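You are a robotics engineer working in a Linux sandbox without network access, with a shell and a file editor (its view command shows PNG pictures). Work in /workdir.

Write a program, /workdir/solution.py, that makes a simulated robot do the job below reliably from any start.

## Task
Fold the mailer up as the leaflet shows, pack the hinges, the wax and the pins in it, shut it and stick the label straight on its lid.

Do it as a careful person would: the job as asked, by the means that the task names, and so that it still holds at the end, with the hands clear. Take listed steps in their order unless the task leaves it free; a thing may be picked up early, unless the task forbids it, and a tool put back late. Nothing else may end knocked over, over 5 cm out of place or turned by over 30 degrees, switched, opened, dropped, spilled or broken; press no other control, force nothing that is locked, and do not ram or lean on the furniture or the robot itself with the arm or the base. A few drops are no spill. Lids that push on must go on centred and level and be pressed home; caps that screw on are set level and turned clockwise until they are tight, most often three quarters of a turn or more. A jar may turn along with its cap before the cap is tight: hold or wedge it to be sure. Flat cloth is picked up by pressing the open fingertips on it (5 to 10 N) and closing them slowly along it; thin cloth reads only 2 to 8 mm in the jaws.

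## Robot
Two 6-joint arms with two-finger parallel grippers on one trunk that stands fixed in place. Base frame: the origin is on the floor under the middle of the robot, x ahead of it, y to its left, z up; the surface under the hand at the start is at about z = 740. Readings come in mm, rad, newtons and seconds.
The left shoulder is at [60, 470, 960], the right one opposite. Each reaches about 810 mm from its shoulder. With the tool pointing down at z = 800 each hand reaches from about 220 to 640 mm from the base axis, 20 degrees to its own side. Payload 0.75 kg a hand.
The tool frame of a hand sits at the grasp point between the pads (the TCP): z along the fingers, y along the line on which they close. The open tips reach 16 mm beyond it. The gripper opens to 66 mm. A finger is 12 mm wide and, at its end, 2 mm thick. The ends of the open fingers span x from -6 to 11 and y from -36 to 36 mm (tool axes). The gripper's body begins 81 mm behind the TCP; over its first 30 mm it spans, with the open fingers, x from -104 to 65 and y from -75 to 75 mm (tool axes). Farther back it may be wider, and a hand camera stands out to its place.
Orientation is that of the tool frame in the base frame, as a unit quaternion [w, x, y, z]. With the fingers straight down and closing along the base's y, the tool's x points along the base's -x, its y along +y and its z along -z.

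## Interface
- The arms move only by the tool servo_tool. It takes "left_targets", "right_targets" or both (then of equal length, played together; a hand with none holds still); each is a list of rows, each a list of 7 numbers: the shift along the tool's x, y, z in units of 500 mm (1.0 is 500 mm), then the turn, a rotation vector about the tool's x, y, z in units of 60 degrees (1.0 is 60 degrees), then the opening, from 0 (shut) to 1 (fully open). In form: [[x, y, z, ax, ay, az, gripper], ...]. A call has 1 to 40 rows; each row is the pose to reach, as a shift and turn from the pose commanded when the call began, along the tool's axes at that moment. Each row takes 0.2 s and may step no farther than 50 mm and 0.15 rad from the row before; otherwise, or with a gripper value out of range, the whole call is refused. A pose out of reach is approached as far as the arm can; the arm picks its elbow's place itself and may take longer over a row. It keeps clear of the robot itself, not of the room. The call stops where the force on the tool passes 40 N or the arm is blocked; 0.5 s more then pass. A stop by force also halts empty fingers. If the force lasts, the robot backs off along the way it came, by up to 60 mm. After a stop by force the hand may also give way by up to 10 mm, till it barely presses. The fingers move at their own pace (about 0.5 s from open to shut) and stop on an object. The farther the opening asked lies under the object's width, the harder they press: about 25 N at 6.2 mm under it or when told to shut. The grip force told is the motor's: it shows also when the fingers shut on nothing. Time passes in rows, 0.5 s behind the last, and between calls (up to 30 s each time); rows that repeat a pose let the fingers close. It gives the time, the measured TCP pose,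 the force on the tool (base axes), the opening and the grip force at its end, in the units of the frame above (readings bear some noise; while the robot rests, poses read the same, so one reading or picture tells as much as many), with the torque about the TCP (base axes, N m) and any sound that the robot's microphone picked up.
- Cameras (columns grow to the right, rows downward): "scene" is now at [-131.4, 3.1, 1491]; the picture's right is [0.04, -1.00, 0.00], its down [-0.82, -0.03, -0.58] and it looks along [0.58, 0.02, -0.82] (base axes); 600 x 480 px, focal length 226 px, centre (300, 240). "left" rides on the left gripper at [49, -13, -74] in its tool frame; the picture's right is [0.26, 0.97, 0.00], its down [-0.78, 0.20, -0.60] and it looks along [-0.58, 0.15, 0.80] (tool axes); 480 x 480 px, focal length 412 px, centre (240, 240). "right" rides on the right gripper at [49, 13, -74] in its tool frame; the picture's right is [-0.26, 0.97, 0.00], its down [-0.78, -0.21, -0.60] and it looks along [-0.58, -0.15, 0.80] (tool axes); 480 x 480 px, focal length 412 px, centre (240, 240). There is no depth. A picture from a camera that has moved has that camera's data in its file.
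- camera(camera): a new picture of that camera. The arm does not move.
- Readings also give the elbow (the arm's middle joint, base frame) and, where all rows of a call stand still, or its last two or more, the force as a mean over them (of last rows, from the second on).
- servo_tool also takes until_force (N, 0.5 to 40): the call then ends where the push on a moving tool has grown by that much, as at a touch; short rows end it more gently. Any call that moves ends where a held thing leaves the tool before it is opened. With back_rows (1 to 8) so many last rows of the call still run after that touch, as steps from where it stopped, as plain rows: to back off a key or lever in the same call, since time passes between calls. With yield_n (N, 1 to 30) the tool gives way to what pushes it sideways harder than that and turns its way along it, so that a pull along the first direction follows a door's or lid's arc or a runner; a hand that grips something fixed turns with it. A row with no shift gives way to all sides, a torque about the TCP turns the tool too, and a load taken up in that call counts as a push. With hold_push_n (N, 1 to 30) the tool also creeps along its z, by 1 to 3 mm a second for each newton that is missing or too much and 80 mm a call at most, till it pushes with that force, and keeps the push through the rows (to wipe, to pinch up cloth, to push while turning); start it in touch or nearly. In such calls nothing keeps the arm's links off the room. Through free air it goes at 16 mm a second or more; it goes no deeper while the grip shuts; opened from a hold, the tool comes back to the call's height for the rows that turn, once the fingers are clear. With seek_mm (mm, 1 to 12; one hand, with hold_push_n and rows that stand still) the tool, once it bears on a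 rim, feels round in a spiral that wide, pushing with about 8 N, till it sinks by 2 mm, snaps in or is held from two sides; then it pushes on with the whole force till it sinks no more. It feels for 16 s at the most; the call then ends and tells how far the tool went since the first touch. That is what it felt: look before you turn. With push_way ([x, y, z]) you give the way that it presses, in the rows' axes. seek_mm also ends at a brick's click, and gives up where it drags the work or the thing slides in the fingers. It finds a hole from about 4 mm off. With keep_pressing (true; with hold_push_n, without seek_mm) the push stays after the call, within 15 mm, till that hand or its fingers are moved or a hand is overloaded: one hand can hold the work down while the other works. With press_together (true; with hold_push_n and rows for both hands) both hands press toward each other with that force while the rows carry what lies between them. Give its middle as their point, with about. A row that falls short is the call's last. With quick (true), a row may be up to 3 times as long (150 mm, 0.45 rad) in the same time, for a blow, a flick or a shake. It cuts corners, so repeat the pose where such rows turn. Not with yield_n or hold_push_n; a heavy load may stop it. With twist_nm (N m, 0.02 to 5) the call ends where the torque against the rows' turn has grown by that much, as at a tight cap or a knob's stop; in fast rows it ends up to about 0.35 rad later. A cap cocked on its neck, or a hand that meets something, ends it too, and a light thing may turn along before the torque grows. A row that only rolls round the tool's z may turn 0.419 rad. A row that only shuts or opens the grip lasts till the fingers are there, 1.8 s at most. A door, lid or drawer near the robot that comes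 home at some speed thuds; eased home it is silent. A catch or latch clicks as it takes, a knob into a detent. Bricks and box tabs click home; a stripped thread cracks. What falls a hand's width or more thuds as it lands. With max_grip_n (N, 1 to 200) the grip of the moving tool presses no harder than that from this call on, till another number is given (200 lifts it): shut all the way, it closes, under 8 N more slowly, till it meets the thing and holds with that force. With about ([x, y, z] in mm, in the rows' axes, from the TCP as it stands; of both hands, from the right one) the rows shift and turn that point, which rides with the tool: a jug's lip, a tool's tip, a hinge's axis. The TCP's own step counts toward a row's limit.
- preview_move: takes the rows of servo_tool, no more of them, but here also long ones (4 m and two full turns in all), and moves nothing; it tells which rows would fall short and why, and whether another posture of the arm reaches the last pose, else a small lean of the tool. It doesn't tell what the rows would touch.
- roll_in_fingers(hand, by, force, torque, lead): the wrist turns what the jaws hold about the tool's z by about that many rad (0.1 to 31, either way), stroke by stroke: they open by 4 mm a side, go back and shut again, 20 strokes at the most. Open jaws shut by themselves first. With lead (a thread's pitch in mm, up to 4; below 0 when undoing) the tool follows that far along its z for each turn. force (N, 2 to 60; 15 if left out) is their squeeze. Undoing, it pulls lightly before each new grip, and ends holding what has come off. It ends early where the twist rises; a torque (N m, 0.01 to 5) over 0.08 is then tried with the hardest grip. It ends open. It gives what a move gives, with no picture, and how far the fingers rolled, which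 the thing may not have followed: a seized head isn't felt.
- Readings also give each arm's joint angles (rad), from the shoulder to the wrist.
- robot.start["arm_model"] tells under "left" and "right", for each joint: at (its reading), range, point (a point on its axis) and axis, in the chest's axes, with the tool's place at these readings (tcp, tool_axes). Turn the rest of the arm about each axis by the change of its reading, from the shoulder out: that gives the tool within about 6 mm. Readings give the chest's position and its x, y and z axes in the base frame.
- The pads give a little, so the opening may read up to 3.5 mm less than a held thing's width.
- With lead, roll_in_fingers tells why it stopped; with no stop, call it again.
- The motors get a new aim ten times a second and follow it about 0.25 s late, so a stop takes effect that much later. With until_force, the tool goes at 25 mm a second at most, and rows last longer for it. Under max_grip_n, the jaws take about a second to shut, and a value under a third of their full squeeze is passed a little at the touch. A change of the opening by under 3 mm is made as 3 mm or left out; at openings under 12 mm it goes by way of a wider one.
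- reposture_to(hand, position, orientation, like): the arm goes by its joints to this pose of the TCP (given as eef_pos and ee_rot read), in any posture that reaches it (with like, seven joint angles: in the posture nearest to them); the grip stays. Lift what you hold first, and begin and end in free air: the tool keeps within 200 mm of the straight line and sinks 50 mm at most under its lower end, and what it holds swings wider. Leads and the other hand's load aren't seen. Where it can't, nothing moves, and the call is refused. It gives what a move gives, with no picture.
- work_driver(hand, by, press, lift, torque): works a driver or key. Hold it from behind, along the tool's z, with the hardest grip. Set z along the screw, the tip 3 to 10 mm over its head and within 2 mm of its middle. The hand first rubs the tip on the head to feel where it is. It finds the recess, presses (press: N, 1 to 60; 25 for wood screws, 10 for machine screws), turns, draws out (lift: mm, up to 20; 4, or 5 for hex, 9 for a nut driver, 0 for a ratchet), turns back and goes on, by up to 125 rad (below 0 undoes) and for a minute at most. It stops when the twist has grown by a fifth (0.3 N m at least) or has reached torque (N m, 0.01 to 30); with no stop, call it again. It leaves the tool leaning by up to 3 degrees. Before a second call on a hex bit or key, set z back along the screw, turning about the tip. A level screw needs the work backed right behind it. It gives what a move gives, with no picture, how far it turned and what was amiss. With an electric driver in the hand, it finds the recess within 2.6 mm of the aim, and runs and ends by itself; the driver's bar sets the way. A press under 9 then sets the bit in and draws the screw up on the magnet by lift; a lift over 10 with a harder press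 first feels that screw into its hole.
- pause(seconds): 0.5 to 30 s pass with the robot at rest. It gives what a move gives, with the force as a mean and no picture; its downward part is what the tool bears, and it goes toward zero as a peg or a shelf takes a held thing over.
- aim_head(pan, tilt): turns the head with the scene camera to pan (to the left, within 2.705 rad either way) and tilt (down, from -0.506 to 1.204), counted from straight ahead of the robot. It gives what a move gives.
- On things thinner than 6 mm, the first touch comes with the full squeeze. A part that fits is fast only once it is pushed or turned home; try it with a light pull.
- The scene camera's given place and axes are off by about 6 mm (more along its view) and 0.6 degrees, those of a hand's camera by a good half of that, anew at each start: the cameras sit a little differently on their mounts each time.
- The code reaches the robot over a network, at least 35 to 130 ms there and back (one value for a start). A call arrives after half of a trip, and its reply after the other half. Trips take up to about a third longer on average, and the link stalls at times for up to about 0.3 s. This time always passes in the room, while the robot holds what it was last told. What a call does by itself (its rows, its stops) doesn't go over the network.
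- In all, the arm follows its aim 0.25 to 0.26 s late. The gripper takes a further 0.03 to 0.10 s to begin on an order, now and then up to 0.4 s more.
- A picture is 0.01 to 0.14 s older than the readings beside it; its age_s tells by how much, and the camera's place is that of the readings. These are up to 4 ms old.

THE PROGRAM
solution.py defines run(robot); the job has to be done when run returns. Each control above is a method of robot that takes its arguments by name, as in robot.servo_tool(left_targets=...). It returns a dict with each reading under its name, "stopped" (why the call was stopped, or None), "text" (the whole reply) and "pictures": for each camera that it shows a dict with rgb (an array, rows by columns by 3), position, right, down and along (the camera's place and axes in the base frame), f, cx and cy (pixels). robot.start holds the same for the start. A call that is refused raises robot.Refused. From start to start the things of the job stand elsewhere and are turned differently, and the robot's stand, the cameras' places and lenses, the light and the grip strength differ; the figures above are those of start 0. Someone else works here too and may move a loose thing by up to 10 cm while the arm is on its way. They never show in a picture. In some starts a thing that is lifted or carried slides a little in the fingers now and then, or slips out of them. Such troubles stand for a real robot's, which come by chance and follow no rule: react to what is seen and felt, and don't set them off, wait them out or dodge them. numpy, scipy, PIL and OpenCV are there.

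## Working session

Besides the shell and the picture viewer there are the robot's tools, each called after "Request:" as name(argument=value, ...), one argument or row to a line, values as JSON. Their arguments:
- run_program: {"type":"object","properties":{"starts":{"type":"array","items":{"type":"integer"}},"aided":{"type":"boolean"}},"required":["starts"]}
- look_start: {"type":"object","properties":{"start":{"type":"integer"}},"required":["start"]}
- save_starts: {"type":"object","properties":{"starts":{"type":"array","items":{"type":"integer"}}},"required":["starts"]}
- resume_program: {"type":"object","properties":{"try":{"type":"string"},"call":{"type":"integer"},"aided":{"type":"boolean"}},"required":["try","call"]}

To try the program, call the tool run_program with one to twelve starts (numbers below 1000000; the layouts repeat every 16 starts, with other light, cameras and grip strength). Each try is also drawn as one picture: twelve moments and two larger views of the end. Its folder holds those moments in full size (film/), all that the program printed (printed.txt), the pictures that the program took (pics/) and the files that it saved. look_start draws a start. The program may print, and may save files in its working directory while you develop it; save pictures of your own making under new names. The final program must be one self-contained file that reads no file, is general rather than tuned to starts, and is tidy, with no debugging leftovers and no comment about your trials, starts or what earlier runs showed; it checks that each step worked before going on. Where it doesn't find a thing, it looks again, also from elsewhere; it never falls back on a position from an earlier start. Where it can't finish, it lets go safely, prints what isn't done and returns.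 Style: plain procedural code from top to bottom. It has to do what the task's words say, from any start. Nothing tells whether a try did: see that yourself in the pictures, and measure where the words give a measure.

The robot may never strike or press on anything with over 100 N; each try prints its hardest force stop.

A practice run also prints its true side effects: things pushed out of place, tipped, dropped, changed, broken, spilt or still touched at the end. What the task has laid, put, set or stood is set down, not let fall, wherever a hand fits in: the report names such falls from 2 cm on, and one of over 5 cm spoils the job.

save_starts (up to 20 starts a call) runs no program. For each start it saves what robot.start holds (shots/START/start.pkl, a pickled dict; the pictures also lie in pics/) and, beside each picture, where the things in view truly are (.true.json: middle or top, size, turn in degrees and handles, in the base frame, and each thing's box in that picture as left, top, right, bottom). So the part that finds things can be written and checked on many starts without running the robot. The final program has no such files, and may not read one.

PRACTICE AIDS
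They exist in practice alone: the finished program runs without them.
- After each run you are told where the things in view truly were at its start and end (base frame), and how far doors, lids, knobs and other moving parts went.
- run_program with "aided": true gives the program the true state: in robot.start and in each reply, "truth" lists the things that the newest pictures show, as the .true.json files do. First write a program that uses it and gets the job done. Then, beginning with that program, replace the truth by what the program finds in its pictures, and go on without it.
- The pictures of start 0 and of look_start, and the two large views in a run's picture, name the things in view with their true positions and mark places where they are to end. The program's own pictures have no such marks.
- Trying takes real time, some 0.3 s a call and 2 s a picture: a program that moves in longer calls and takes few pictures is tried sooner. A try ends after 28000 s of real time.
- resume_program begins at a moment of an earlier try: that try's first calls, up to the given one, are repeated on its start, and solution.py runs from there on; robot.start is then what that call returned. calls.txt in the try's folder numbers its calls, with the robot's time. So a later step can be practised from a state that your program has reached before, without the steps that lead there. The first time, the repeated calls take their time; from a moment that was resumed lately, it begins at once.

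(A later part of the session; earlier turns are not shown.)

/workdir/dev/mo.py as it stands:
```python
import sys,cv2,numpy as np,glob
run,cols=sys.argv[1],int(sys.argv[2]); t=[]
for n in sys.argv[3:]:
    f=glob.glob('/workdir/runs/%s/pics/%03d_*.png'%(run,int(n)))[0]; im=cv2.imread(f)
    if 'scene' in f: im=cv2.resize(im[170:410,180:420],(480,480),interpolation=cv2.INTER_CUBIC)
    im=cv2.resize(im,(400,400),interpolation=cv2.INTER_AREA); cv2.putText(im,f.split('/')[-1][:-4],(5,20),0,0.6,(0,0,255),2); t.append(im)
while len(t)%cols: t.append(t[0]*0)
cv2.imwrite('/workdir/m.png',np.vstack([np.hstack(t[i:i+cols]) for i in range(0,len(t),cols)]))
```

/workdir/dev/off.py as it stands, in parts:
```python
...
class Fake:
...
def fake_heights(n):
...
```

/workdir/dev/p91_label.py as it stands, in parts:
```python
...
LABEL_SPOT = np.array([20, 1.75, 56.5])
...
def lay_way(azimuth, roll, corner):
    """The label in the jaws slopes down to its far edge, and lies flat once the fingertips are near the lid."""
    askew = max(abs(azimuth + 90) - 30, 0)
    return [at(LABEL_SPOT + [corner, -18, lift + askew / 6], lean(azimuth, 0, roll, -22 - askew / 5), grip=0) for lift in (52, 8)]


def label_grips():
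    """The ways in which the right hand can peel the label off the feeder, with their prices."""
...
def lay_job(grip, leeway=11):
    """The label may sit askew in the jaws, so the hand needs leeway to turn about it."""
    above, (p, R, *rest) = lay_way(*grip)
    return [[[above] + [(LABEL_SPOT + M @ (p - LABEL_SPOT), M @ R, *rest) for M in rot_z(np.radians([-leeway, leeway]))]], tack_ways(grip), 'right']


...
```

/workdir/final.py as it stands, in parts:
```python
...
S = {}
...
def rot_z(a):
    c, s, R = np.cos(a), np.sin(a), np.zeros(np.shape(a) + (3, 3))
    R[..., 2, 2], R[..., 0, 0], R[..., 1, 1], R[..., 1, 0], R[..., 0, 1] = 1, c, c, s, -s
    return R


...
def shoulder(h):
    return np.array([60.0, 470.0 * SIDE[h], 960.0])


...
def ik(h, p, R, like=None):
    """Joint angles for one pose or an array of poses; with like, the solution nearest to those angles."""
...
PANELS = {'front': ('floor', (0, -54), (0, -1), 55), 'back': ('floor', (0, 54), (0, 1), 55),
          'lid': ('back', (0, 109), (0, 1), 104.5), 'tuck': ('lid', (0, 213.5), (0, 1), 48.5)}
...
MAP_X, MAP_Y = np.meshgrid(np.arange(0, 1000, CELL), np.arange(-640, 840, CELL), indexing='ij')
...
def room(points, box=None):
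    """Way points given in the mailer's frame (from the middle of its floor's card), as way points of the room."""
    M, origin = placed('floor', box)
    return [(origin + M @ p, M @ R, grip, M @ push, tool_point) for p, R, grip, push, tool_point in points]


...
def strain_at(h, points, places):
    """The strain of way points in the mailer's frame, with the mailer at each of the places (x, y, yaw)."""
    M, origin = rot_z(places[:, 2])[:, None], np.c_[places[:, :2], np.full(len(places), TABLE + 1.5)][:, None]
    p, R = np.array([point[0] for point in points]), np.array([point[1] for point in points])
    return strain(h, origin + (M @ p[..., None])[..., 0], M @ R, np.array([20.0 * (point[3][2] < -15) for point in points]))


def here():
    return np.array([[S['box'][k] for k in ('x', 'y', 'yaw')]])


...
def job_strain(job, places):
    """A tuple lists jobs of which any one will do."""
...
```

View /workdir/m.png

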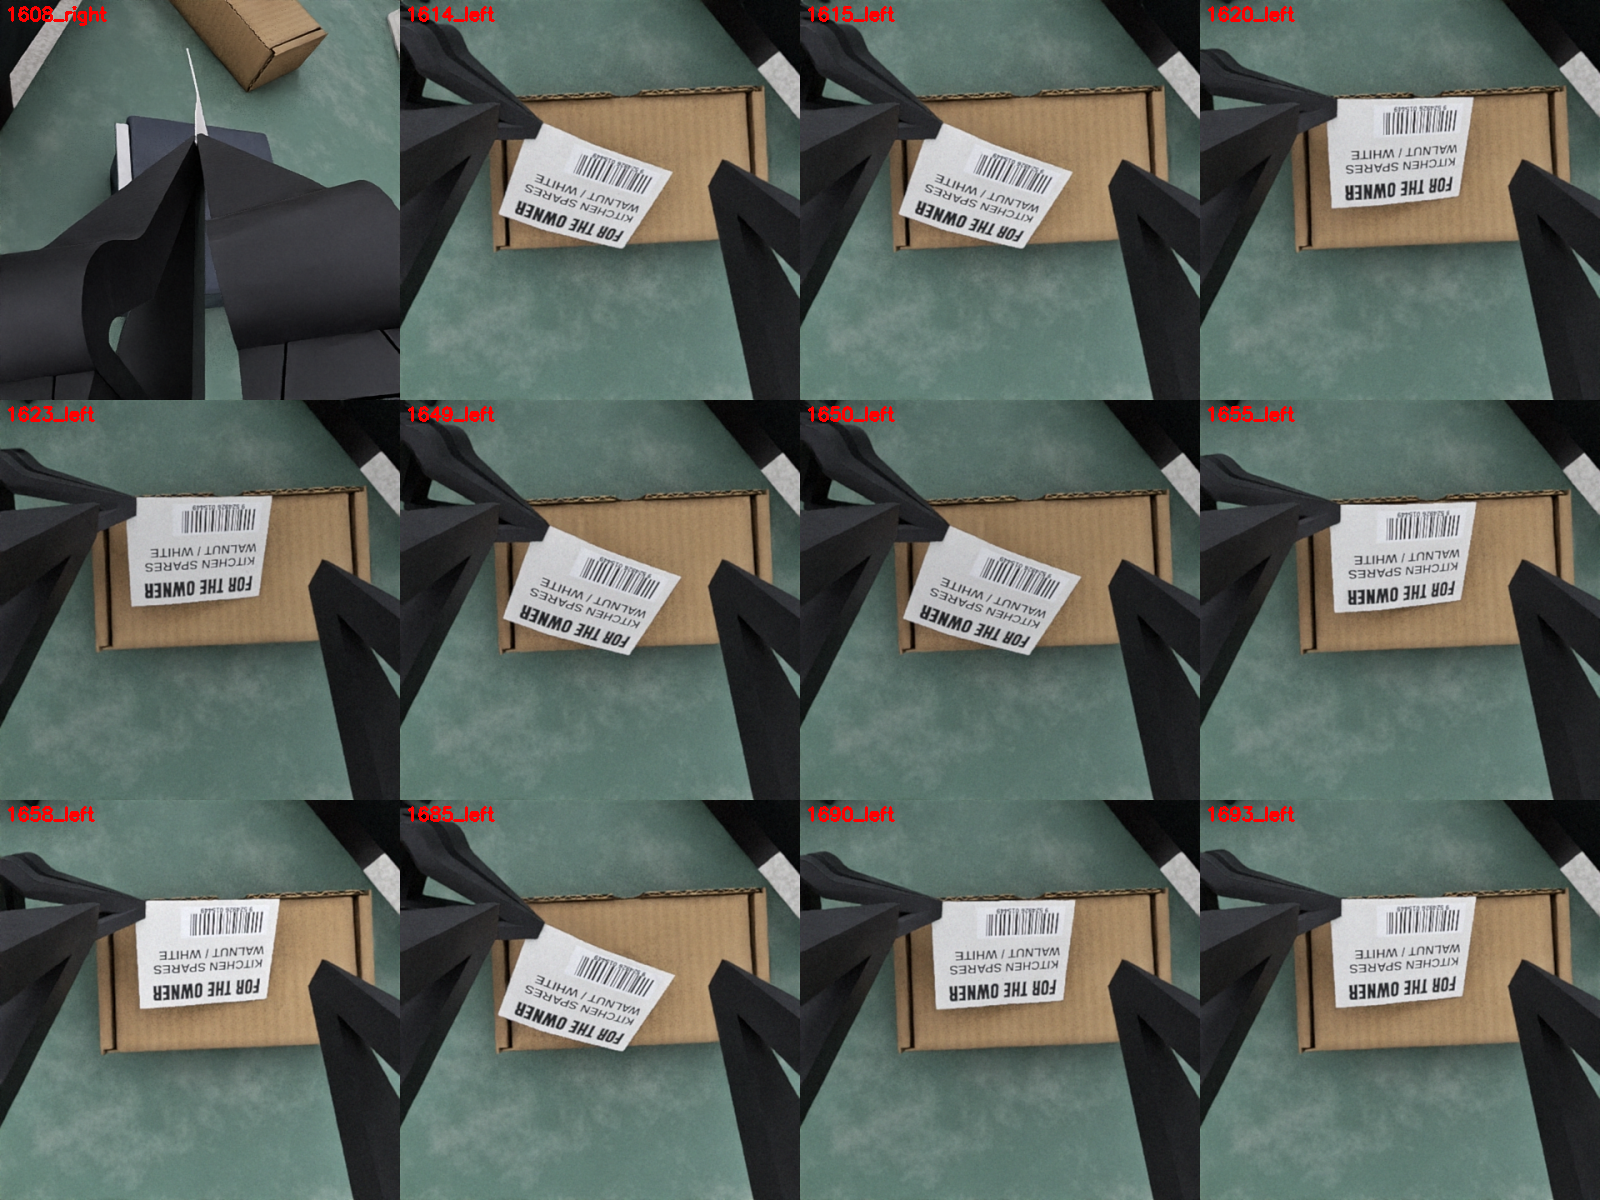

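```bash
cd /workdir && sed -n '/^def strain(/,/^def /p;/^def strain_at/,/^def /p;/^def job_strain/,/^def /p;/^def best_ways/,/^def /p;/^def route/,/^def /p;/^def hands_apart/,/^def /p;/^def bearable/,/^def /p;/^def lead(/,/^def /p;/^def call(/,/^def /p;/^def take_stock/,/^def /p;/^def ik(/,/^def /p;/^def true_ik/,/^def /p;/^def lean/,/^def /p;/^def room/,/^def /p;/^def here/,/^def /p' solution.py; cat runs/133_start171/pics/1620_left.json runs/133_start171/pics/1608_right.json; grep -n "" runs/133_start171/calls.txt | sed -n '1530,1570p' | cut -d: -f2 | tr '\n' ';'; python dev/mo.py 133_start169 3 1237 1239 1242 1262 1294 1459
```

```text
def ik(h, p, R, like=None):
    """Joint angles for one pose or an array of poses; with like, the solution nearest to those angles."""
    s = -SIDE[h]
    x, y, z = np.moveaxis(p - 200 * R[..., 2] - shoulder(h), -1, 0)
    upper, crank = np.hypot(59.55, 300), np.arctan2(59.55, 300)
    bend = np.arccos(np.clip((x * x + y * y + z * z - upper ** 2 - 300 ** 2) / (600 * upper), -1, 1))
    waist = np.arctan2(y, x)
    lean = np.arctan2(np.hypot(x, y), z) - np.arctan2(300 * np.sin(bend), upper + 300 * np.cos(bend)) - crank
    W = (rot_z(waist) @ rot_y(lean + bend + crank)).swapaxes(-1, -2) @ R
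    a, b, c = np.arctan2(W[..., 1, 2], W[..., 0, 2]), np.arccos(np.clip(W[..., 2, 2], -1, 1)), np.arctan2(W[..., 2, 1], -W[..., 2, 0])
    q = np.stack([s * waist, lean, bend + crank, s * a, b, s * c], -1)
    if like is None:
        return q
    both = [q, q * [1, 1, 1, 1, -1, 1] + [0, 0, 0, np.pi, 0, np.pi]]
    return min((like + wrap(x - like) for x in both), key=lambda x: np.abs(x - like).sum())


def true_fk(h, q, cal=None):
def true_ik(h, p, R, like=None):
    """The joint readings for a real pose. One that is too far is drawn in, since a straight elbow sticks."""
    cal = S['cal'][h]
    B = expm(cal[9:12])
    p, R, near = B.T @ (p - shoulder(h) - cal[6:9]), B.T @ R, None if like is None else like + cal[:6]
    wrist = p - 200 * R[:, 2]
    return ik(h, shoulder(h) + p - wrist * max(1 - 600 / np.linalg.norm(wrist), 0), R, near) - cal[:6]


def read_pose(reply, h):
def take_stock(h):
    """At the start and after a stop, a hand's command is known only roughly, from where the hand is."""
    S['aim'][h], S['push'][h], S['bent'][h] = joints(h), np.zeros(3), np.zeros(6)
    S['sent'][h] = fk(h, S['aim'][h] - 0.75 * sag(S['aim'][h]))
    S['unsure'].add(h)


def set_anew(h, q):
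def call(tool, **arguments):
    """Uses one of the robot's controls, keeps its readings and counts the clicks that were heard. Tells whether it ran to its end."""
    reply = S['reply'] = getattr(S['robot'], tool)(**arguments)
    S['clicks'] += reply['text'].count('click')
    stop, short = reply['stopped'] or '', 'short by' in reply['text']
    for h in HANDS if stop or short else ():
        if h + '_targets' in arguments or h + ' hand' in stop:
            take_stock(h)
        elif stop:
            S['unsure'].add(h)
    return not (stop or short)


def pic_axes(pic):
def bearable(h, q, way, deflection):
    """The share of a push that can be given without a stop for force, since the joints' friction counts toward that."""
    friction, push = 1000 * np.linalg.lstsq(jacobian(h, q).T, (STIFFNESS * [LAG * way, deflection]).T, rcond=None)[0][:3].T
    return next((share for share in (1, 0.9, 0.8, 0.7, 0.6) if np.linalg.norm(friction + share * push) < 33), 0.5)


def lead(h, rows):
def lead(h, rows):
    """Poses to command for the rows: each joint is led by the lag that its friction causes, and by what its weight and the push bend it."""
    (p0, R0), q0, bent, way, steps = S['sent'][h], S['aim'][h], S['bent'][h], S['way'][h], []
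    for (q, grip, force, deflection), (next_q, *_) in zip(rows, rows[1:] + rows[-1:]):
        motion = 3 * (next_q - q0) if force.any() else q - q0
        way = np.clip(way + (motion + 0.3 * (deflection - bent)) / np.radians(0.06), -1, 1)
        p, R = fk(h, q + way * LAG - sag(q) + S['trim'][h] + deflection * bearable(h, q, way, deflection))
        spin = logm(R0.T @ R)
        n = int(max(np.linalg.norm(p - p0) / 48, np.linalg.norm(spin) / 0.145)) + 1
        steps += [(p0 + (p - p0) * t, R0 @ expm(spin * t), min(float(grip), 1)) for t in np.arange(1, n + 1) / n]
        p0, R0, q0, bent = p, R, q, deflection
    S['aim'][h], S['way'][h], S['grip'][h], S['push'][h], S['bent'][h] = q, way, grip, force, bent
    return steps


def play(rows, **options):
def lean(azimuth, elevation, roll, tilt=0.0):
    """The tool with its body toward an azimuth, at an elevation; roll 0 has the camera on top; tilt tips it toward the mailer's front."""
    back, e = rot_z(np.radians(azimuth))[:, 0], np.radians(elevation)
    return turn([1, 0, 0], tilt) @ frame(-np.cos(e) * back - np.sin(e) * UP, np.cos(e) * UP - np.sin(e) * back) @ rot_z(np.radians(roll))


def room(points, box=None):
def room(points, box=None):
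    """Way points given in the mailer's frame (from the middle of its floor's card), as way points of the room."""
    M, origin = placed('floor', box)
    return [(origin + M @ p, M @ R, grip, M @ push, tool_point) for p, R, grip, push, tool_point in points]


HULL = np.vstack([BODY, TIP, -200 * UP])
HULL = 8 * np.unique(np.round(np.linspace(HULL[:, None], HULL, 14).reshape(-1, 3) / 8), axis=0)


def hands_apart(a, b):
def hands_apart(a, b):
    """The least distance between two hands at way points."""
    return cKDTree(a[0] + HULL @ a[1].T).query(b[0] + HULL @ b[1].T)[0].min()


def height_at(points, heights):
def strain(h, p, R, load=0.0, heights=True):
    """For runs of poses (along the last axis): how near they come to the arm's limits. Under 1 they are in easy reach and clear of things."""
    q = ik(h, p, R) - S['cal'][h][:6]
    wrist = p - 200 * R[..., 2] - shoulder(h)
    over = [(np.hypot(wrist[..., 0], wrist[..., 1]) - 500) / (80 + 0.25 * np.minimum(wrist[..., 2] + 15, 0)), (np.linalg.norm(wrist, axis=-1) - 530) / 60,
            (q[..., 1] - 1) / 0.21, (q[..., 2] - 2.3) / 0.5, (np.abs(q[..., 3]) - 1.5) / 1.2, (q[..., 4] - 1.6) / 0.45, (0.8 - q[..., 4]) / 0.55, (np.abs(q[..., 5]) - 2.2) / 0.65]
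    heading = wrist * [1, 1, 0] / np.hypot(wrist[..., :1], wrist[..., 1:2])
    over += [load * np.abs(np.cross(heading, R[..., 2])[..., 2]) / 8, load * (heading * R[..., 2]).sum(-1) / 8]
    worst = np.array(np.maximum(np.max(over, (0, -1)), 9 * (np.abs(np.diff(q, axis=-2)) > 2.5).any((-1, -2))))
    near = worst < 1.3
    body = p[near][..., None, :] + np.vstack([BODY, TIP]) @ R[near].swapaxes(-1, -2)
    things = height_at(body, S['bulk'])
    things = things * (heights | (things > 40))
    hits = ((things > 0) & (body[..., 2] < TABLE + 1.1 * things + 6)) | ((body[..., 0] < 200) & (body[..., 2] < 858))
    hits[..., 0] |= ((wrist[near] + shoulder(h))[..., ::2] < [215, 886]).all(-1)
    tips = [body[..., -1, :] + side * (np.asarray(load) > 0)[..., None] * R[near][..., 1] for side in (-42, 42)]
    off_table = (body[..., -1, 2] < TABLE + 6) & (height_at(np.array(tips), S['table']) == 0).any(0)
    worst[near] = np.maximum(worst[near], 9 * (hits.any(-1) | off_table).any(-1))
    return worst


def strain_at(h, points, places):
def strain_at(h, points, places):
    """The strain of way points in the mailer's frame, with the mailer at each of the places (x, y, yaw)."""
    M, origin = rot_z(places[:, 2])[:, None], np.c_[places[:, :2], np.full(len(places), TABLE + 1.5)][:, None]
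    p, R = np.array([point[0] for point in points]), np.array([point[1] for point in points])
    return strain(h, origin + (M @ p[..., None])[..., 0], M @ R, np.array([20.0 * (point[3][2] < -15) for point in points]))


def here():
def here():
    return np.array([[S['box'][k] for k in ('x', 'y', 'yaw')]])


def other(h):
def best_ways(job, places):
    """A job lists, for the working hand and then for the helping one, the ways it could go. Gives, for each working hand, the strains of all ways."""
    hands, job = (job[-1:], job[:-1]) if job[-1] in HANDS else (HANDS, job)
    wrists = [np.mean([p - 200 * R[:, 2] for way in ways for p, R, *_ in way], 0) for ways in job]
    apart = (rot_z(places[:, 2]) @ (wrists[0] - wrists[-1]))[:, 1]
    return {h: [np.array([strain_at(hand, way, places) for way in ways]) + 9 * (apart * SIDE[h] < -90) for hand, ways in zip((h, other(h)), job)] for h in hands}


def job_strain(job, places):
def job_strain(job, places):
    """A tuple lists jobs of which any one will do."""
    if len(places) > 2000:
        return np.concatenate([job_strain(job, part) for part in np.array_split(places, 2)])
    if isinstance(job, tuple):
        return np.min([job_strain(variant, places) for variant in job], 0)
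    return np.min([np.max([part.min(0) for part in parts], 0) for parts in best_ways(job, places).values()], 0)


def choose(job):
def route(jobs, later, also):
    """A way over the table to a place where one of the jobs and all in also can be done with ease; more jobs and the later ones are a gain."""
    cost, tight, way_to = slide_costs()
    places, nodes = GRID.reshape(-1, 3), np.flatnonzero(cost < 2500)
    strains = np.array([job_strain(job, places[nodes]) for job in jobs])
    nodes, strains = nodes[strains.min(0) < 1.08], strains[:, strains.min(0) < 1.08]
    if not len(nodes):
        return here()
    worst = np.max([strains.min(0)] + [np.minimum(job_strain(job, places[nodes]), 2) for job in also], 0)
    easy = np.zeros(GRID.shape[:3])
    easy.flat[nodes] = worst < 0.93
    leeway = uniform_filter(easy, 3, mode=('nearest', 'nearest', 'wrap')).flat[nodes]
    score, going = cost[nodes] * 0.5 + 10 * tight[nodes] + 30 * worst ** 2 + 100 * (worst > 0.88) - 30 * leeway - 14 * (strains < 0.75).sum(0), 1
    for job in later:
        going = np.minimum(going, np.clip((0.95 - job_strain(job, places[nodes])) / 0.25, 0, 1))
        score -= 12 * going
    return way_to(nodes[score.argmin()])


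AZIMUTH = {'front': -90, 'tuck': 90, '-': 180, '+': 0}
ROLLS = (90, -90)


def pad(R, toward, width=66.0):
{"position": [364.0, 86.5, 1044.3], "right": [-0.7754, 0.6314, 0.0078], "down": [0.6314, 0.7754, -0.0047], "along": [-0.0091, 0.0011, -1.0], "f": 412.4, "cx": 240.0, "cy": 240.0, "age_s": 0.062}{"position": [283.8, -335.5, 996.1], "right": [0.9419, 0.1032, 0.3197], "down": [0.2495, -0.8522, -0.46], "along": [0.2249, 0.513, -0.8283], "f": 412.4, "cx": 240.0, "cy": 240.0, "age_s": 0.079}1530 4007.0 s servo_tool;1531 4007.8 s servo_tool;1532 4008.5 s servo_tool;1533 4010.3 s servo_tool;1534 4011.0 s servo_tool;1535 4011.8 s servo_tool;1536 4012.5 s servo_tool;1537 4013.5 s servo_tool;1538 4022.1 s servo_tool;1539 4026.7 s servo_tool;1540 4026.7 s camera;1541 4032.9 s servo_tool;1542 4033.7 s servo_tool;1543 4034.4 s servo_tool;1544 4035.2 s servo_tool;1545 4043.4 s servo_tool;1546 4043.4 s camera;1547 4043.5 s camera;1548 4047.7 s servo_tool;1549 4048.4 s servo_tool;1550 4049.2 s servo_tool;1551 4049.9 s servo_tool;1552 4050.0 s camera;1553 4051.4 s servo_tool;1554 4052.3 s servo_tool;1555 4052.4 s camera;1556 4053.6 s servo_tool;1557 4054.3 s servo_tool;1558 4056.6 s servo_tool;1559 4064.6 s servo_tool;1560 4065.3 s servo_tool;1561 4066.7 s servo_tool;1562 4067.8 s servo_tool;1563 4068.6 s reposture_to;1564 4077.2 s servo_tool;1565 4078.6 s servo_tool;1566 4088.2 s servo_tool;1567 4088.3 s camera;1568 4092.3 s servo_tool;1569 4092.3 s camera;1570 4097.5 s servo_tool;
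```

View /workdir/m.png

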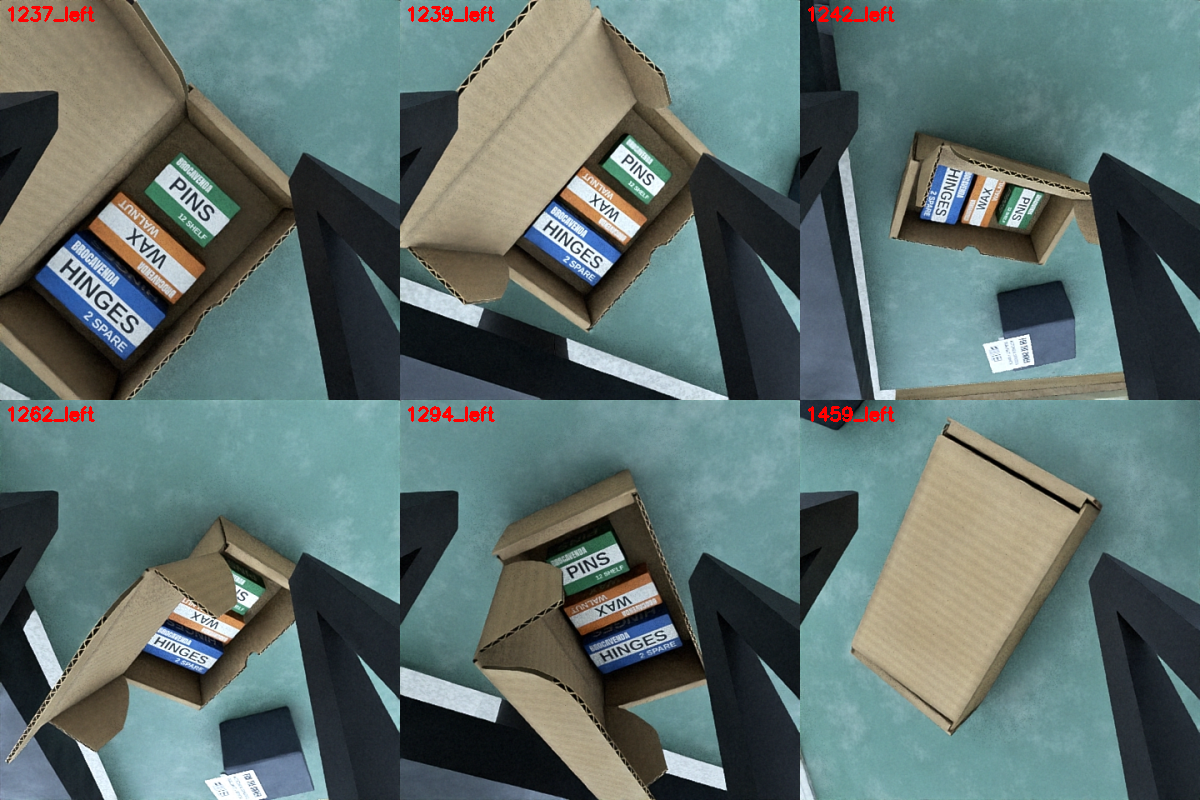

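```bash
cd /workdir && cat > dev/reach171.py <<'E'
exec(open('/workdir/dev/off.py').read())
view = fake_heights(171) if glob.glob('/workdir/shots/171') else None
E
ls shots | tr '\n' ' '; cat > dev/reach171.py <<'E'
exec(open('/workdir/dev/off.py').read())
n = [int(d.split('/')[-1]) for d in glob.glob('/workdir/shots/*') if int(d.split('/')[-1]) % 16 == 171 % 16][0]
fake_heights(n)
S['bulk'] = 0 * S['heights']; S.setdefault('table', np.ones(MAP_X.shape, np.float32))
S['box'].update({k: 90.0 for k in PANELS}); S['box'].update(x=336, y=76, yaw=np.radians(-38))
S['label'] = np.array([287, -235, np.radians(-72)]); S['label_grips'] = label_grips()
print([ (j['range']) for j in Fake(n).start['arm_model']['right']['joints']] if 'joints' in Fake(n).start['arm_model']['right'] else Fake(n).start['arm_model']['right'])
for grip, price in S['label_grips'].items():
    print(grip, np.round(price, 2), 'job strain', [round(job_strain(lay_job(grip, l), here())[0], 2) for l in (0, 5, 11)])
    for tw in (0, 11, 22, 28):
        p, R, *rest = lay_way(*grip)[1]; M = rot_z(np.radians(tw))
        pt = (LABEL_SPOT + M @ (p - LABEL_SPOT), M @ R, *rest); P, RR = room([pt])[0][:2]
        w = P - 200 * RR[:, 2] - shoulder('right')
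        print('   ', tw, round(strain_at('right', [pt], here())[0], 2), ik('right', P, RR).round(2), round(np.linalg.norm(w)))
E
python dev/reach171.py
```

```text
0 1 10 11 12 13 14 15 16 17 18 19 2 20 21 22 23 24 25 26 27 28 29 3 30 31 4 5 6 7 8 9 {'at': [1.16431, 0.91717, 0.0, 0.48136, 0.00052, 1.76191, 1.16047], 'range': [[-3.05433, 3.05433], [-1.81514, 1.22173], [0.0, 0.0], [0.03491, 3.10669], [-3.05433, 3.05433], [-1.8326, 2.19911], [-3.05433, 3.05433]], 'point': [[60.0, -470.0, -48.1], [60.0, -470.0, 0.0], [60.0, -470.0, 0.0], [168.5, -218.0, 135.2], [246.4, -37.0, 169.4], [285.3, 53.5, 186.6], [284.5, 51.7, 81.9]], 'axis': [[0.0, 0.0, 1.0], [-0.9185, 0.3954, 0.0], [0.0, 0.0, 0.0], [-0.9185, 0.3954, 0.0], [0.3895, 0.9049, 0.1714], [-0.9186, 0.3953, 0.0006], [-0.008, -0.0171, -0.9998]], 'slides': [False, False, False, False, False, False, False], 'tcp': [283.8, 50.1, -13.1], 'tool_axes': [[-1.0, -0.0031, 0.0072], [-0.0032, 0.9998, -0.0171], [-0.0072, -0.0171, -0.9998]]}
(-30, -90, 35) [  1.04  42.   110.  ] job strain [np.float64(0.1), np.float64(0.46), np.float64(0.9)]
    0 0.1 [ 0.66  1.02  1.3   1.55  1.25 -0.29] 515
    11 0.9 [ 0.65  1.17  0.96  1.38  1.43 -0.12] 562
    22 2.56 [0.66 1.54 0.2  1.31 1.69 0.23] 609
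    28 2.53 [0.66 1.53 0.2  1.29 1.78 0.21] 634
```

```bash
cd /workdir && for d in runs/133_* runs/12[2-9]_* runs/130_*; do echo "$d $(stat -c '%y' $d/solution.py | cut -c9-19) $(stat -c '%y' $d/printed.txt | cut -c9-19) $(stat -c '%y' $d/film.png | cut -c9-19) $(wc -l < $d/calls.txt)"; done; nproc; cat dev/sim.py; sed -n '/^def slide(/,/^def /p;/^def plan_slide/,/^def /p;/^def slide_costs/,/^def /p' solution.py
```

```text
runs/133_start168 29 17:47:32 29 19:07:58 01 00:00:00 1417
runs/133_start169 29 17:47:48 29 19:13:01 01 00:00:00 1544
runs/133_start170 29 17:47:29 29 19:06:07 01 00:00:00 1361
runs/133_start171 29 17:48:07 29 19:18:56 01 00:00:00 1676
runs/133_start172 29 17:47:32 29 19:01:23 01 00:00:00 1311
runs/133_start173 29 17:47:50 29 19:16:39 01 00:00:00 1631
runs/133_start174 29 17:47:50 29 19:05:36 01 00:00:00 1414
runs/133_start175 29 17:48:11 29 19:08:06 01 00:00:00 1418
runs/133_start176 29 17:47:29 29 19:05:35 01 00:00:00 1366
runs/133_start177 29 17:48:09 29 18:58:53 01 00:00:00 1242
runs/133_start178 29 17:47:48 29 19:03:20 01 00:00:00 1300
runs/133_start183 29 17:48:11 29 19:08:06 01 00:00:00 1445
runs/122_start61 29 05:23:44 29 06:30:20 01 00:00:00 1461
runs/122_start63 29 05:24:19 29 06:25:12 01 00:00:00 1411
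runs/122_start65 29 05:24:21 29 06:36:45 01 00:00:00 1612
runs/122_start66 29 05:23:43 29 06:30:37 01 00:00:00 1489
runs/122_start67 29 05:24:00 29 06:31:40 01 00:00:00 1491
runs/122_start68 29 05:24:00 29 05:40:23 01 00:00:00 374
runs/122_start69 29 05:24:21 29 06:30:18 01 00:00:00 1474
runs/122_start71 29 05:23:58 29 06:30:56 01 00:00:00 1500
runs/122_start72 29 05:24:00 29 06:33:12 01 00:00:00 1582
runs/122_start73 29 05:24:22 29 06:40:50 01 00:00:00 1679
runs/122_start74 29 05:23:44 29 06:33:18 01 00:00:00 1518
runs/122_start75 29 05:23:44 29 06:39:13 01 00:00:00 1650
runs/123_start68 29 07:47:08 29 07:58:31 01 00:00:00 342
runs/124_start68 29 07:59:48 29 08:00:07 01 00:00:00 356
runs/125_start100 29 08:25:45 29 09:50:10 01 00:00:00 1603
runs/125_start104 29 08:26:36 29 09:59:15 01 00:00:00 1786
runs/125_start76 29 08:25:52 29 09:43:31 01 00:00:00 1472
runs/125_start78 29 08:26:14 29 09:43:59 01 00:00:00 1445
runs/125_start79 29 08:26:10 29 09:03:42 01 00:00:00 644
runs/125_start80 29 08:26:12 29 09:47:13 01 00:00:00 1559
runs/125_start84 29 08:26:35 29 08:58:30 01 00:00:00 587
runs/125_start86 29 08:26:34 29 09:14:38 01 00:00:00 827
runs/125_start87 29 08:26:39 29 09:48:36 01 00:00:00 1557
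runs/125_start88 29 08:26:14 29 09:59:56 01 00:00:00 1868
runs/125_start91 29 08:25:48 29 09:53:58 01 00:00:00 1689
runs/125_start95 29 08:25:50 29 09:49:02 01 00:00:00 1516
runs/126_start111 29 10:13:20 29 11:36:07 01 00:00:00 1521
runs/126_start113 29 10:13:20 29 11:25:50 01 00:00:00 1318
runs/126_start114 29 10:13:00 29 11:32:13 01 00:00:00 1505
runs/126_start115 29 10:13:00 29 11:32:01 01 00:00:00 1460
runs/126_start116 29 10:13:02 29 11:42:39 01 00:00:00 1739
runs/126_start117 29 10:13:23 29 11:35:09 01 00:00:00 1559
runs/126_start118 29 10:13:02 29 11:40:53 01 00:00:00 1684
runs/126_start121 29 10:13:45 29 11:39:50 01 00:00:00 1634
runs/126_start122 29 10:13:44 29 11:33:21 01 00:00:00 1407
runs/126_start123 29 10:13:45 29 11:40:32 01 00:00:00 1637
runs/126_start124 29 10:13:22 29 11:36:47 01 00:00:00 1571
runs/126_start125 29 10:13:41 29 11:37:25 01 00:00:00 1589
runs/127_start130 29 11:51:28 29 13:00:28 01 00:00:00 1373
runs/127_start131 29 11:51:43 29 13:05:12 01 00:00:00 1407
runs/127_start132 29 11:51:59 29 13:03:06 01 00:00:00 1400
runs/127_start133 29 11:51:44 29 13:10:28 01 00:00:00 1559
runs/127_start134 29 11:51:28 29 13:04:09 01 00:00:00 1449
runs/127_start135 29 11:51:28 29 13:00:42 01 00:00:00 1358
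runs/127_start136 29 11:51:44 29 12:19:10 01 00:00:00 527
runs/127_start137 29 11:51:28 29 13:02:17 01 00:00:00 1454
runs/127_start138 29 11:51:44 29 13:01:47 01 00:00:00 1366
runs/127_start139 29 11:52:03 29 13:12:08 01 00:00:00 1607
runs/127_start140 29 11:52:02 29 12:57:46 01 00:00:00 1340
runs/127_start143 29 11:52:02 29 13:02:48 01 00:00:00 1392
runs/128_start113 29 13:22:27 29 13:22:27 01 00:00:00 724
runs/129_start113 29 13:49:25 29 14:06:03 01 00:00:00 1053
runs/130_start113 29 14:10:05 29 14:16:16 01 00:00:00 931
2
import sys, time, pickle, json, glob, gzip, os
exec(open('/workdir/final.py').read())
exec(open('/workdir/dev/off.py').read().replace("exec(open('/workdir/solution.py').read())", ''))
np.set_printoptions(precision=0, suppress=True)
real_map, real_look, rc, rp = map_things, look, choose, plan_slide
for seed in map(int, sys.argv[1:] or range(16)):
    n = seed % 16; t0 = time.time(); map_things, look = real_map, real_look; rng = np.random.default_rng(seed)
    fake_heights(n); T = S['T']; H = S['heights']
    S['heights'] = H * ((H > 40) | (MAP_Y > 470)); S['bulk'] = np.maximum(S['heights'], cv2.dilate(S['heights'] * (S['heights'] > 40), disk(5)))
    S['label'] = np.r_[T['label']['centre'][:2], np.radians(T['label']['yaw'])]
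    folders = sorted(f for f in glob.glob('/workdir/runs/1[1-9]*_start*') if int(f.split('start')[-1]) % 16 == n and int(f.split('/')[-1][:3]) >= 117 and os.path.exists(f + '/log.txt') and 'PINCH_UP' in open(f + '/log.txt').read() and 'RESUME' not in open(f + '/log.txt').read())
    if folders:
        k = int(next(l for l in open(folders[0] + '/log.txt') if 'PINCH_UP' in l).split()[0])
        _, s, m = pickle.load(gzip.open(folders[0] + '/mark_%d.pkl' % k, 'rb'))
        S.update({k: v.astype(np.float32 if k in ('heights', 'bulk') else np.uint8) for k, v in m.items()}); S['items'] = s['items']
        if seed >= 16 or 1: S['cal'] = s['cal']
    if seed >= 16:
        for _ in range(500):
            S['box'].update(x=rng.uniform(290, 470), y=rng.uniform(-10, 215), yaw=rng.uniform(-np.pi, np.pi))
            if crowding(here())[0] == 0: break
    out = ['(%.0f,%.0f,%.0f)' % tuple(here()[0] * [1, 1, 57.3])]; S['trained'] = ['left']
    def nop(*a, **k): return True
    for f in 'park look map_things move travel settle wait press_on lift_off stroke follow together find_item peel_label lay_label back_out evidence'.split(): globals()[f] = nop
    def locate(*a):
        x = rng.normal(size=3) * ((7, 7, 0.05) if sys._getframe(1).f_code.co_name == 'slide' else (3, 3, 0.015))
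        for k, d in zip(('x', 'y', 'yaw'), x): S['box'][k] += d
    S['reply'] = dict(S['reply'], left_gripper_force=9, right_gripper_force=9)
    def lid_still_up(*a): return 0
    def jaws(*a): S['clicks'] += 2; return 0
    def where(h, point=TIP): return S['last'][h][0] + S['last'][h][1] @ point
    def move(h, *points, **k): S.setdefault('last', {})[h] = points[-1]; return True
    def aimed(h): return S['last'][h][:2]
    def choose(job):
        r = rc(job); out.append('%s%s%.0f' % (sys._getframe(1 + (sys._getframe(1).f_code.co_name == 'take_up')).f_code.co_name.replace('fold_', '')[:3], r[0][0].upper(), 10 * job_strain(job, here())[0])); return r
    def plan_slide(path, f):
        r = rp(path, f)
        if not r: out.append('NOHOLD'); return r
        n = len(next(iter(r[2].values()))); worst = slide_holds(path[:n])[r[0]][2].max()
        out.append('%s%s%s(%.0f,%.0f,%.0f)' % (r[1][0], '!' * int(worst > 0.99) + '!' * int(worst > 1.08), '>' if n == len(path) else '~', *(path[n - 1] * [1, 1, 57.3]))); return r
    try:
        nv = len(blank_views('right')[0]); label = S.pop('label')
        if nv < 100: bring([middle_job()], [[pinch_ways('tuck')], back_job()]); out.append('v%d' % len(blank_views('right')[0]))
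        S['trained'].append('right'); S['label'] = label; S['label_grips'] = label_grips()
        fold_back(0); S['box'].update({'tuck': 20., 'back ear-': -14., 'back ear+': -14., 'back': 83., 'lid': -32.}); locate(); fold_front(0); locate(); lift_flaps('inner-', 'inner+')
        work('ear', lambda: under(65, 'back ear-', 'front ear-', 'back ear+', 'front ear+'), fold_ear, 10)
        work('roll', unrolled, roll_side, 7)
        work('wing', lambda: under(79, 'wing-', 'wing+'), fold_wing, 6)
        bring([pack_job()], [tuck_job(), shut_job(), label_job()]); out.append('pack')
        S['items'] = {k: (np.r_[spot('floor', SLOTS[k], 0)[:2], S['box']['yaw'] + np.pi / 2, 0], ITEMS[k]) for k in ITEMS}
        fold_tuck(0); locate(); tuck_in(0); locate(); press_lid(); locate(); bring([label_job(11)], limit=0.8); out.append('lab%.0f' % (10 * job_strain(label_job(11), here())[0])); press_label()
    except Failed as e: out.append('FAILED %s' % e)
    print(seed, '%.0fs' % (time.time() - t0), sum('(' in o for o in out) - 1, ' '.join(out), flush=True)
def slide_costs():
    """What it takes to slide the mailer to each place of the grid, whether that place is a tight one, and a function that gives the way there."""
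    start, shape, steps = here()[0], GRID.shape[:3], np.array([step for step in np.ndindex(3, 3, 3) if step != (1, 1, 1)])
    toll, away = 1 + 12 * np.array([crowding(row.reshape(-1, 3)) for row in GRID]).reshape(shape), gap(GRID, start)

    def neighbours(values, outside):
        padded = np.pad(np.pad(values, ((1, 1), (1, 1), (0, 0)), constant_values=outside), ((0, 0), (0, 0), (1, 1)), 'wrap')
        return np.array([padded[i:, j:, k:][:shape[0], :shape[1], :shape[2]] for i, j, k in steps])

    usable, grips, first = (toll < 100) | (away < 5), 0, 0
    for kind, _, strains in slide_holds(np.vstack([start, GRID[usable]])):
        firmness, grip = np.clip((0.95 - strains) / 0.3, 0, 1) + 0.015 * (strains < 1.06), np.zeros(shape, np.float32)
        grip[usable] = firmness[1:]
        grips = grips + np.minimum(grip, neighbours(grip, 0)) * ((kind != 'fingers') | (steps[:, 2] == 1))[:, None, None, None]
        first = first + np.minimum(grip, firmness[0]) * ((kind != 'fingers') | (np.abs(wrap(GRID[..., 2] - start[2])) < 0.07))
    prices = (np.minimum(toll, np.where(away < 5, 60, np.inf)) + 0.6 / (grips + 0.0005)) * np.linalg.norm(steps - 1, axis=1)[:, None, None, None]
    cost = direct = np.where(away < 1.8, (np.minimum(toll, 60) + 0.6 / (first + 0.0005)) * away, np.inf)
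    for _ in range(70):
        options = neighbours(cost, np.inf) + prices
        cost = np.minimum(cost, options.min(0))

    def way_to(index):
        nodes = [np.unravel_index(index, shape)]
        while cost[nodes[0]] < direct[nodes[0]]:
            nodes.insert(0, tuple((nodes[0] + steps[options[:, nodes[0][0], nodes[0][1], nodes[0][2]].argmin()] - 1) % shape))
        return np.array([start] + [GRID[node] for node in nodes])

    return np.where(toll < 100, cost, np.inf).ravel(), ((toll > 1) | (grips.max(0) < 0.5)).ravel(), way_to


def route(jobs, later, also):
def plan_slide(path, failures):
    """The hold that takes the mailer farthest along the path, and each hand's way points. Holds that have failed or strain the arm count for less."""
    best, turned = (0,), np.abs(wrap(path[:, 2] - path[0, 2])) > 0.15
    for number, (kind, hands, strains) in enumerate(slide_holds(path)):
        jumps = np.max([np.abs(np.diff(ik(h, p, R), axis=0, prepend=ik(h, p[:1], R[:1]))).max(1) for h, (p, R, *_) in hands.items()], 0)
        for limit, worth in ((0.99, 1), (1.08, 0.25), (1.2, 0.02)):
            n = np.argmax(np.r_[(strains > limit) | (jumps > 2) | (turned & (kind == 'fingers')), True])
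            ways = {h: [(p[k], R[k], *rest) for k in range(n)] for h, (p, R, *rest) in hands.items()}
            gain = gap(path[:n], path[0]).max(initial=0) * worth * 0.3 ** (failures.count(number) + (kind == 'fingers') / 2)
            best = max(best, (round(gain, 3), -strains[:n].max(initial=0), number, kind, ways), key=lambda option: option[:2])
    return best[2:] if best[0] > 0 else None


def drag(ways):
def slide(path, hold, failures):
    """Slides the mailer along the path, as far as one hold will take it. Tells whether that was all the way."""
    number, kind, ways = hold
    h, points = next(iter(ways.items()))
    try:
        carry_along(h, points) if kind == 'jaws' else drag(ways)
        S['box'].update(zip(('x', 'y', 'yaw'), path[len(points) - 1]))
    except Bumped:
        p, R = true_fk(h, joints(h))
        S['box'].update(zip(('x', 'y', 'yaw'), path[np.argmin([np.linalg.norm(p - p1) + 100 * np.linalg.norm(logm(R.T @ R1)) for p1, R1, *_ in points])]))
        back_out()
    locate()
    if gap(here()[0], path[len(points) - 1]) > 0.6 * gap(path[0], path[len(points) - 1]):
        failures.append(number)
    return len(points) == len(path)


def bring(jobs, later=(), also=(), limit=0.93):
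```

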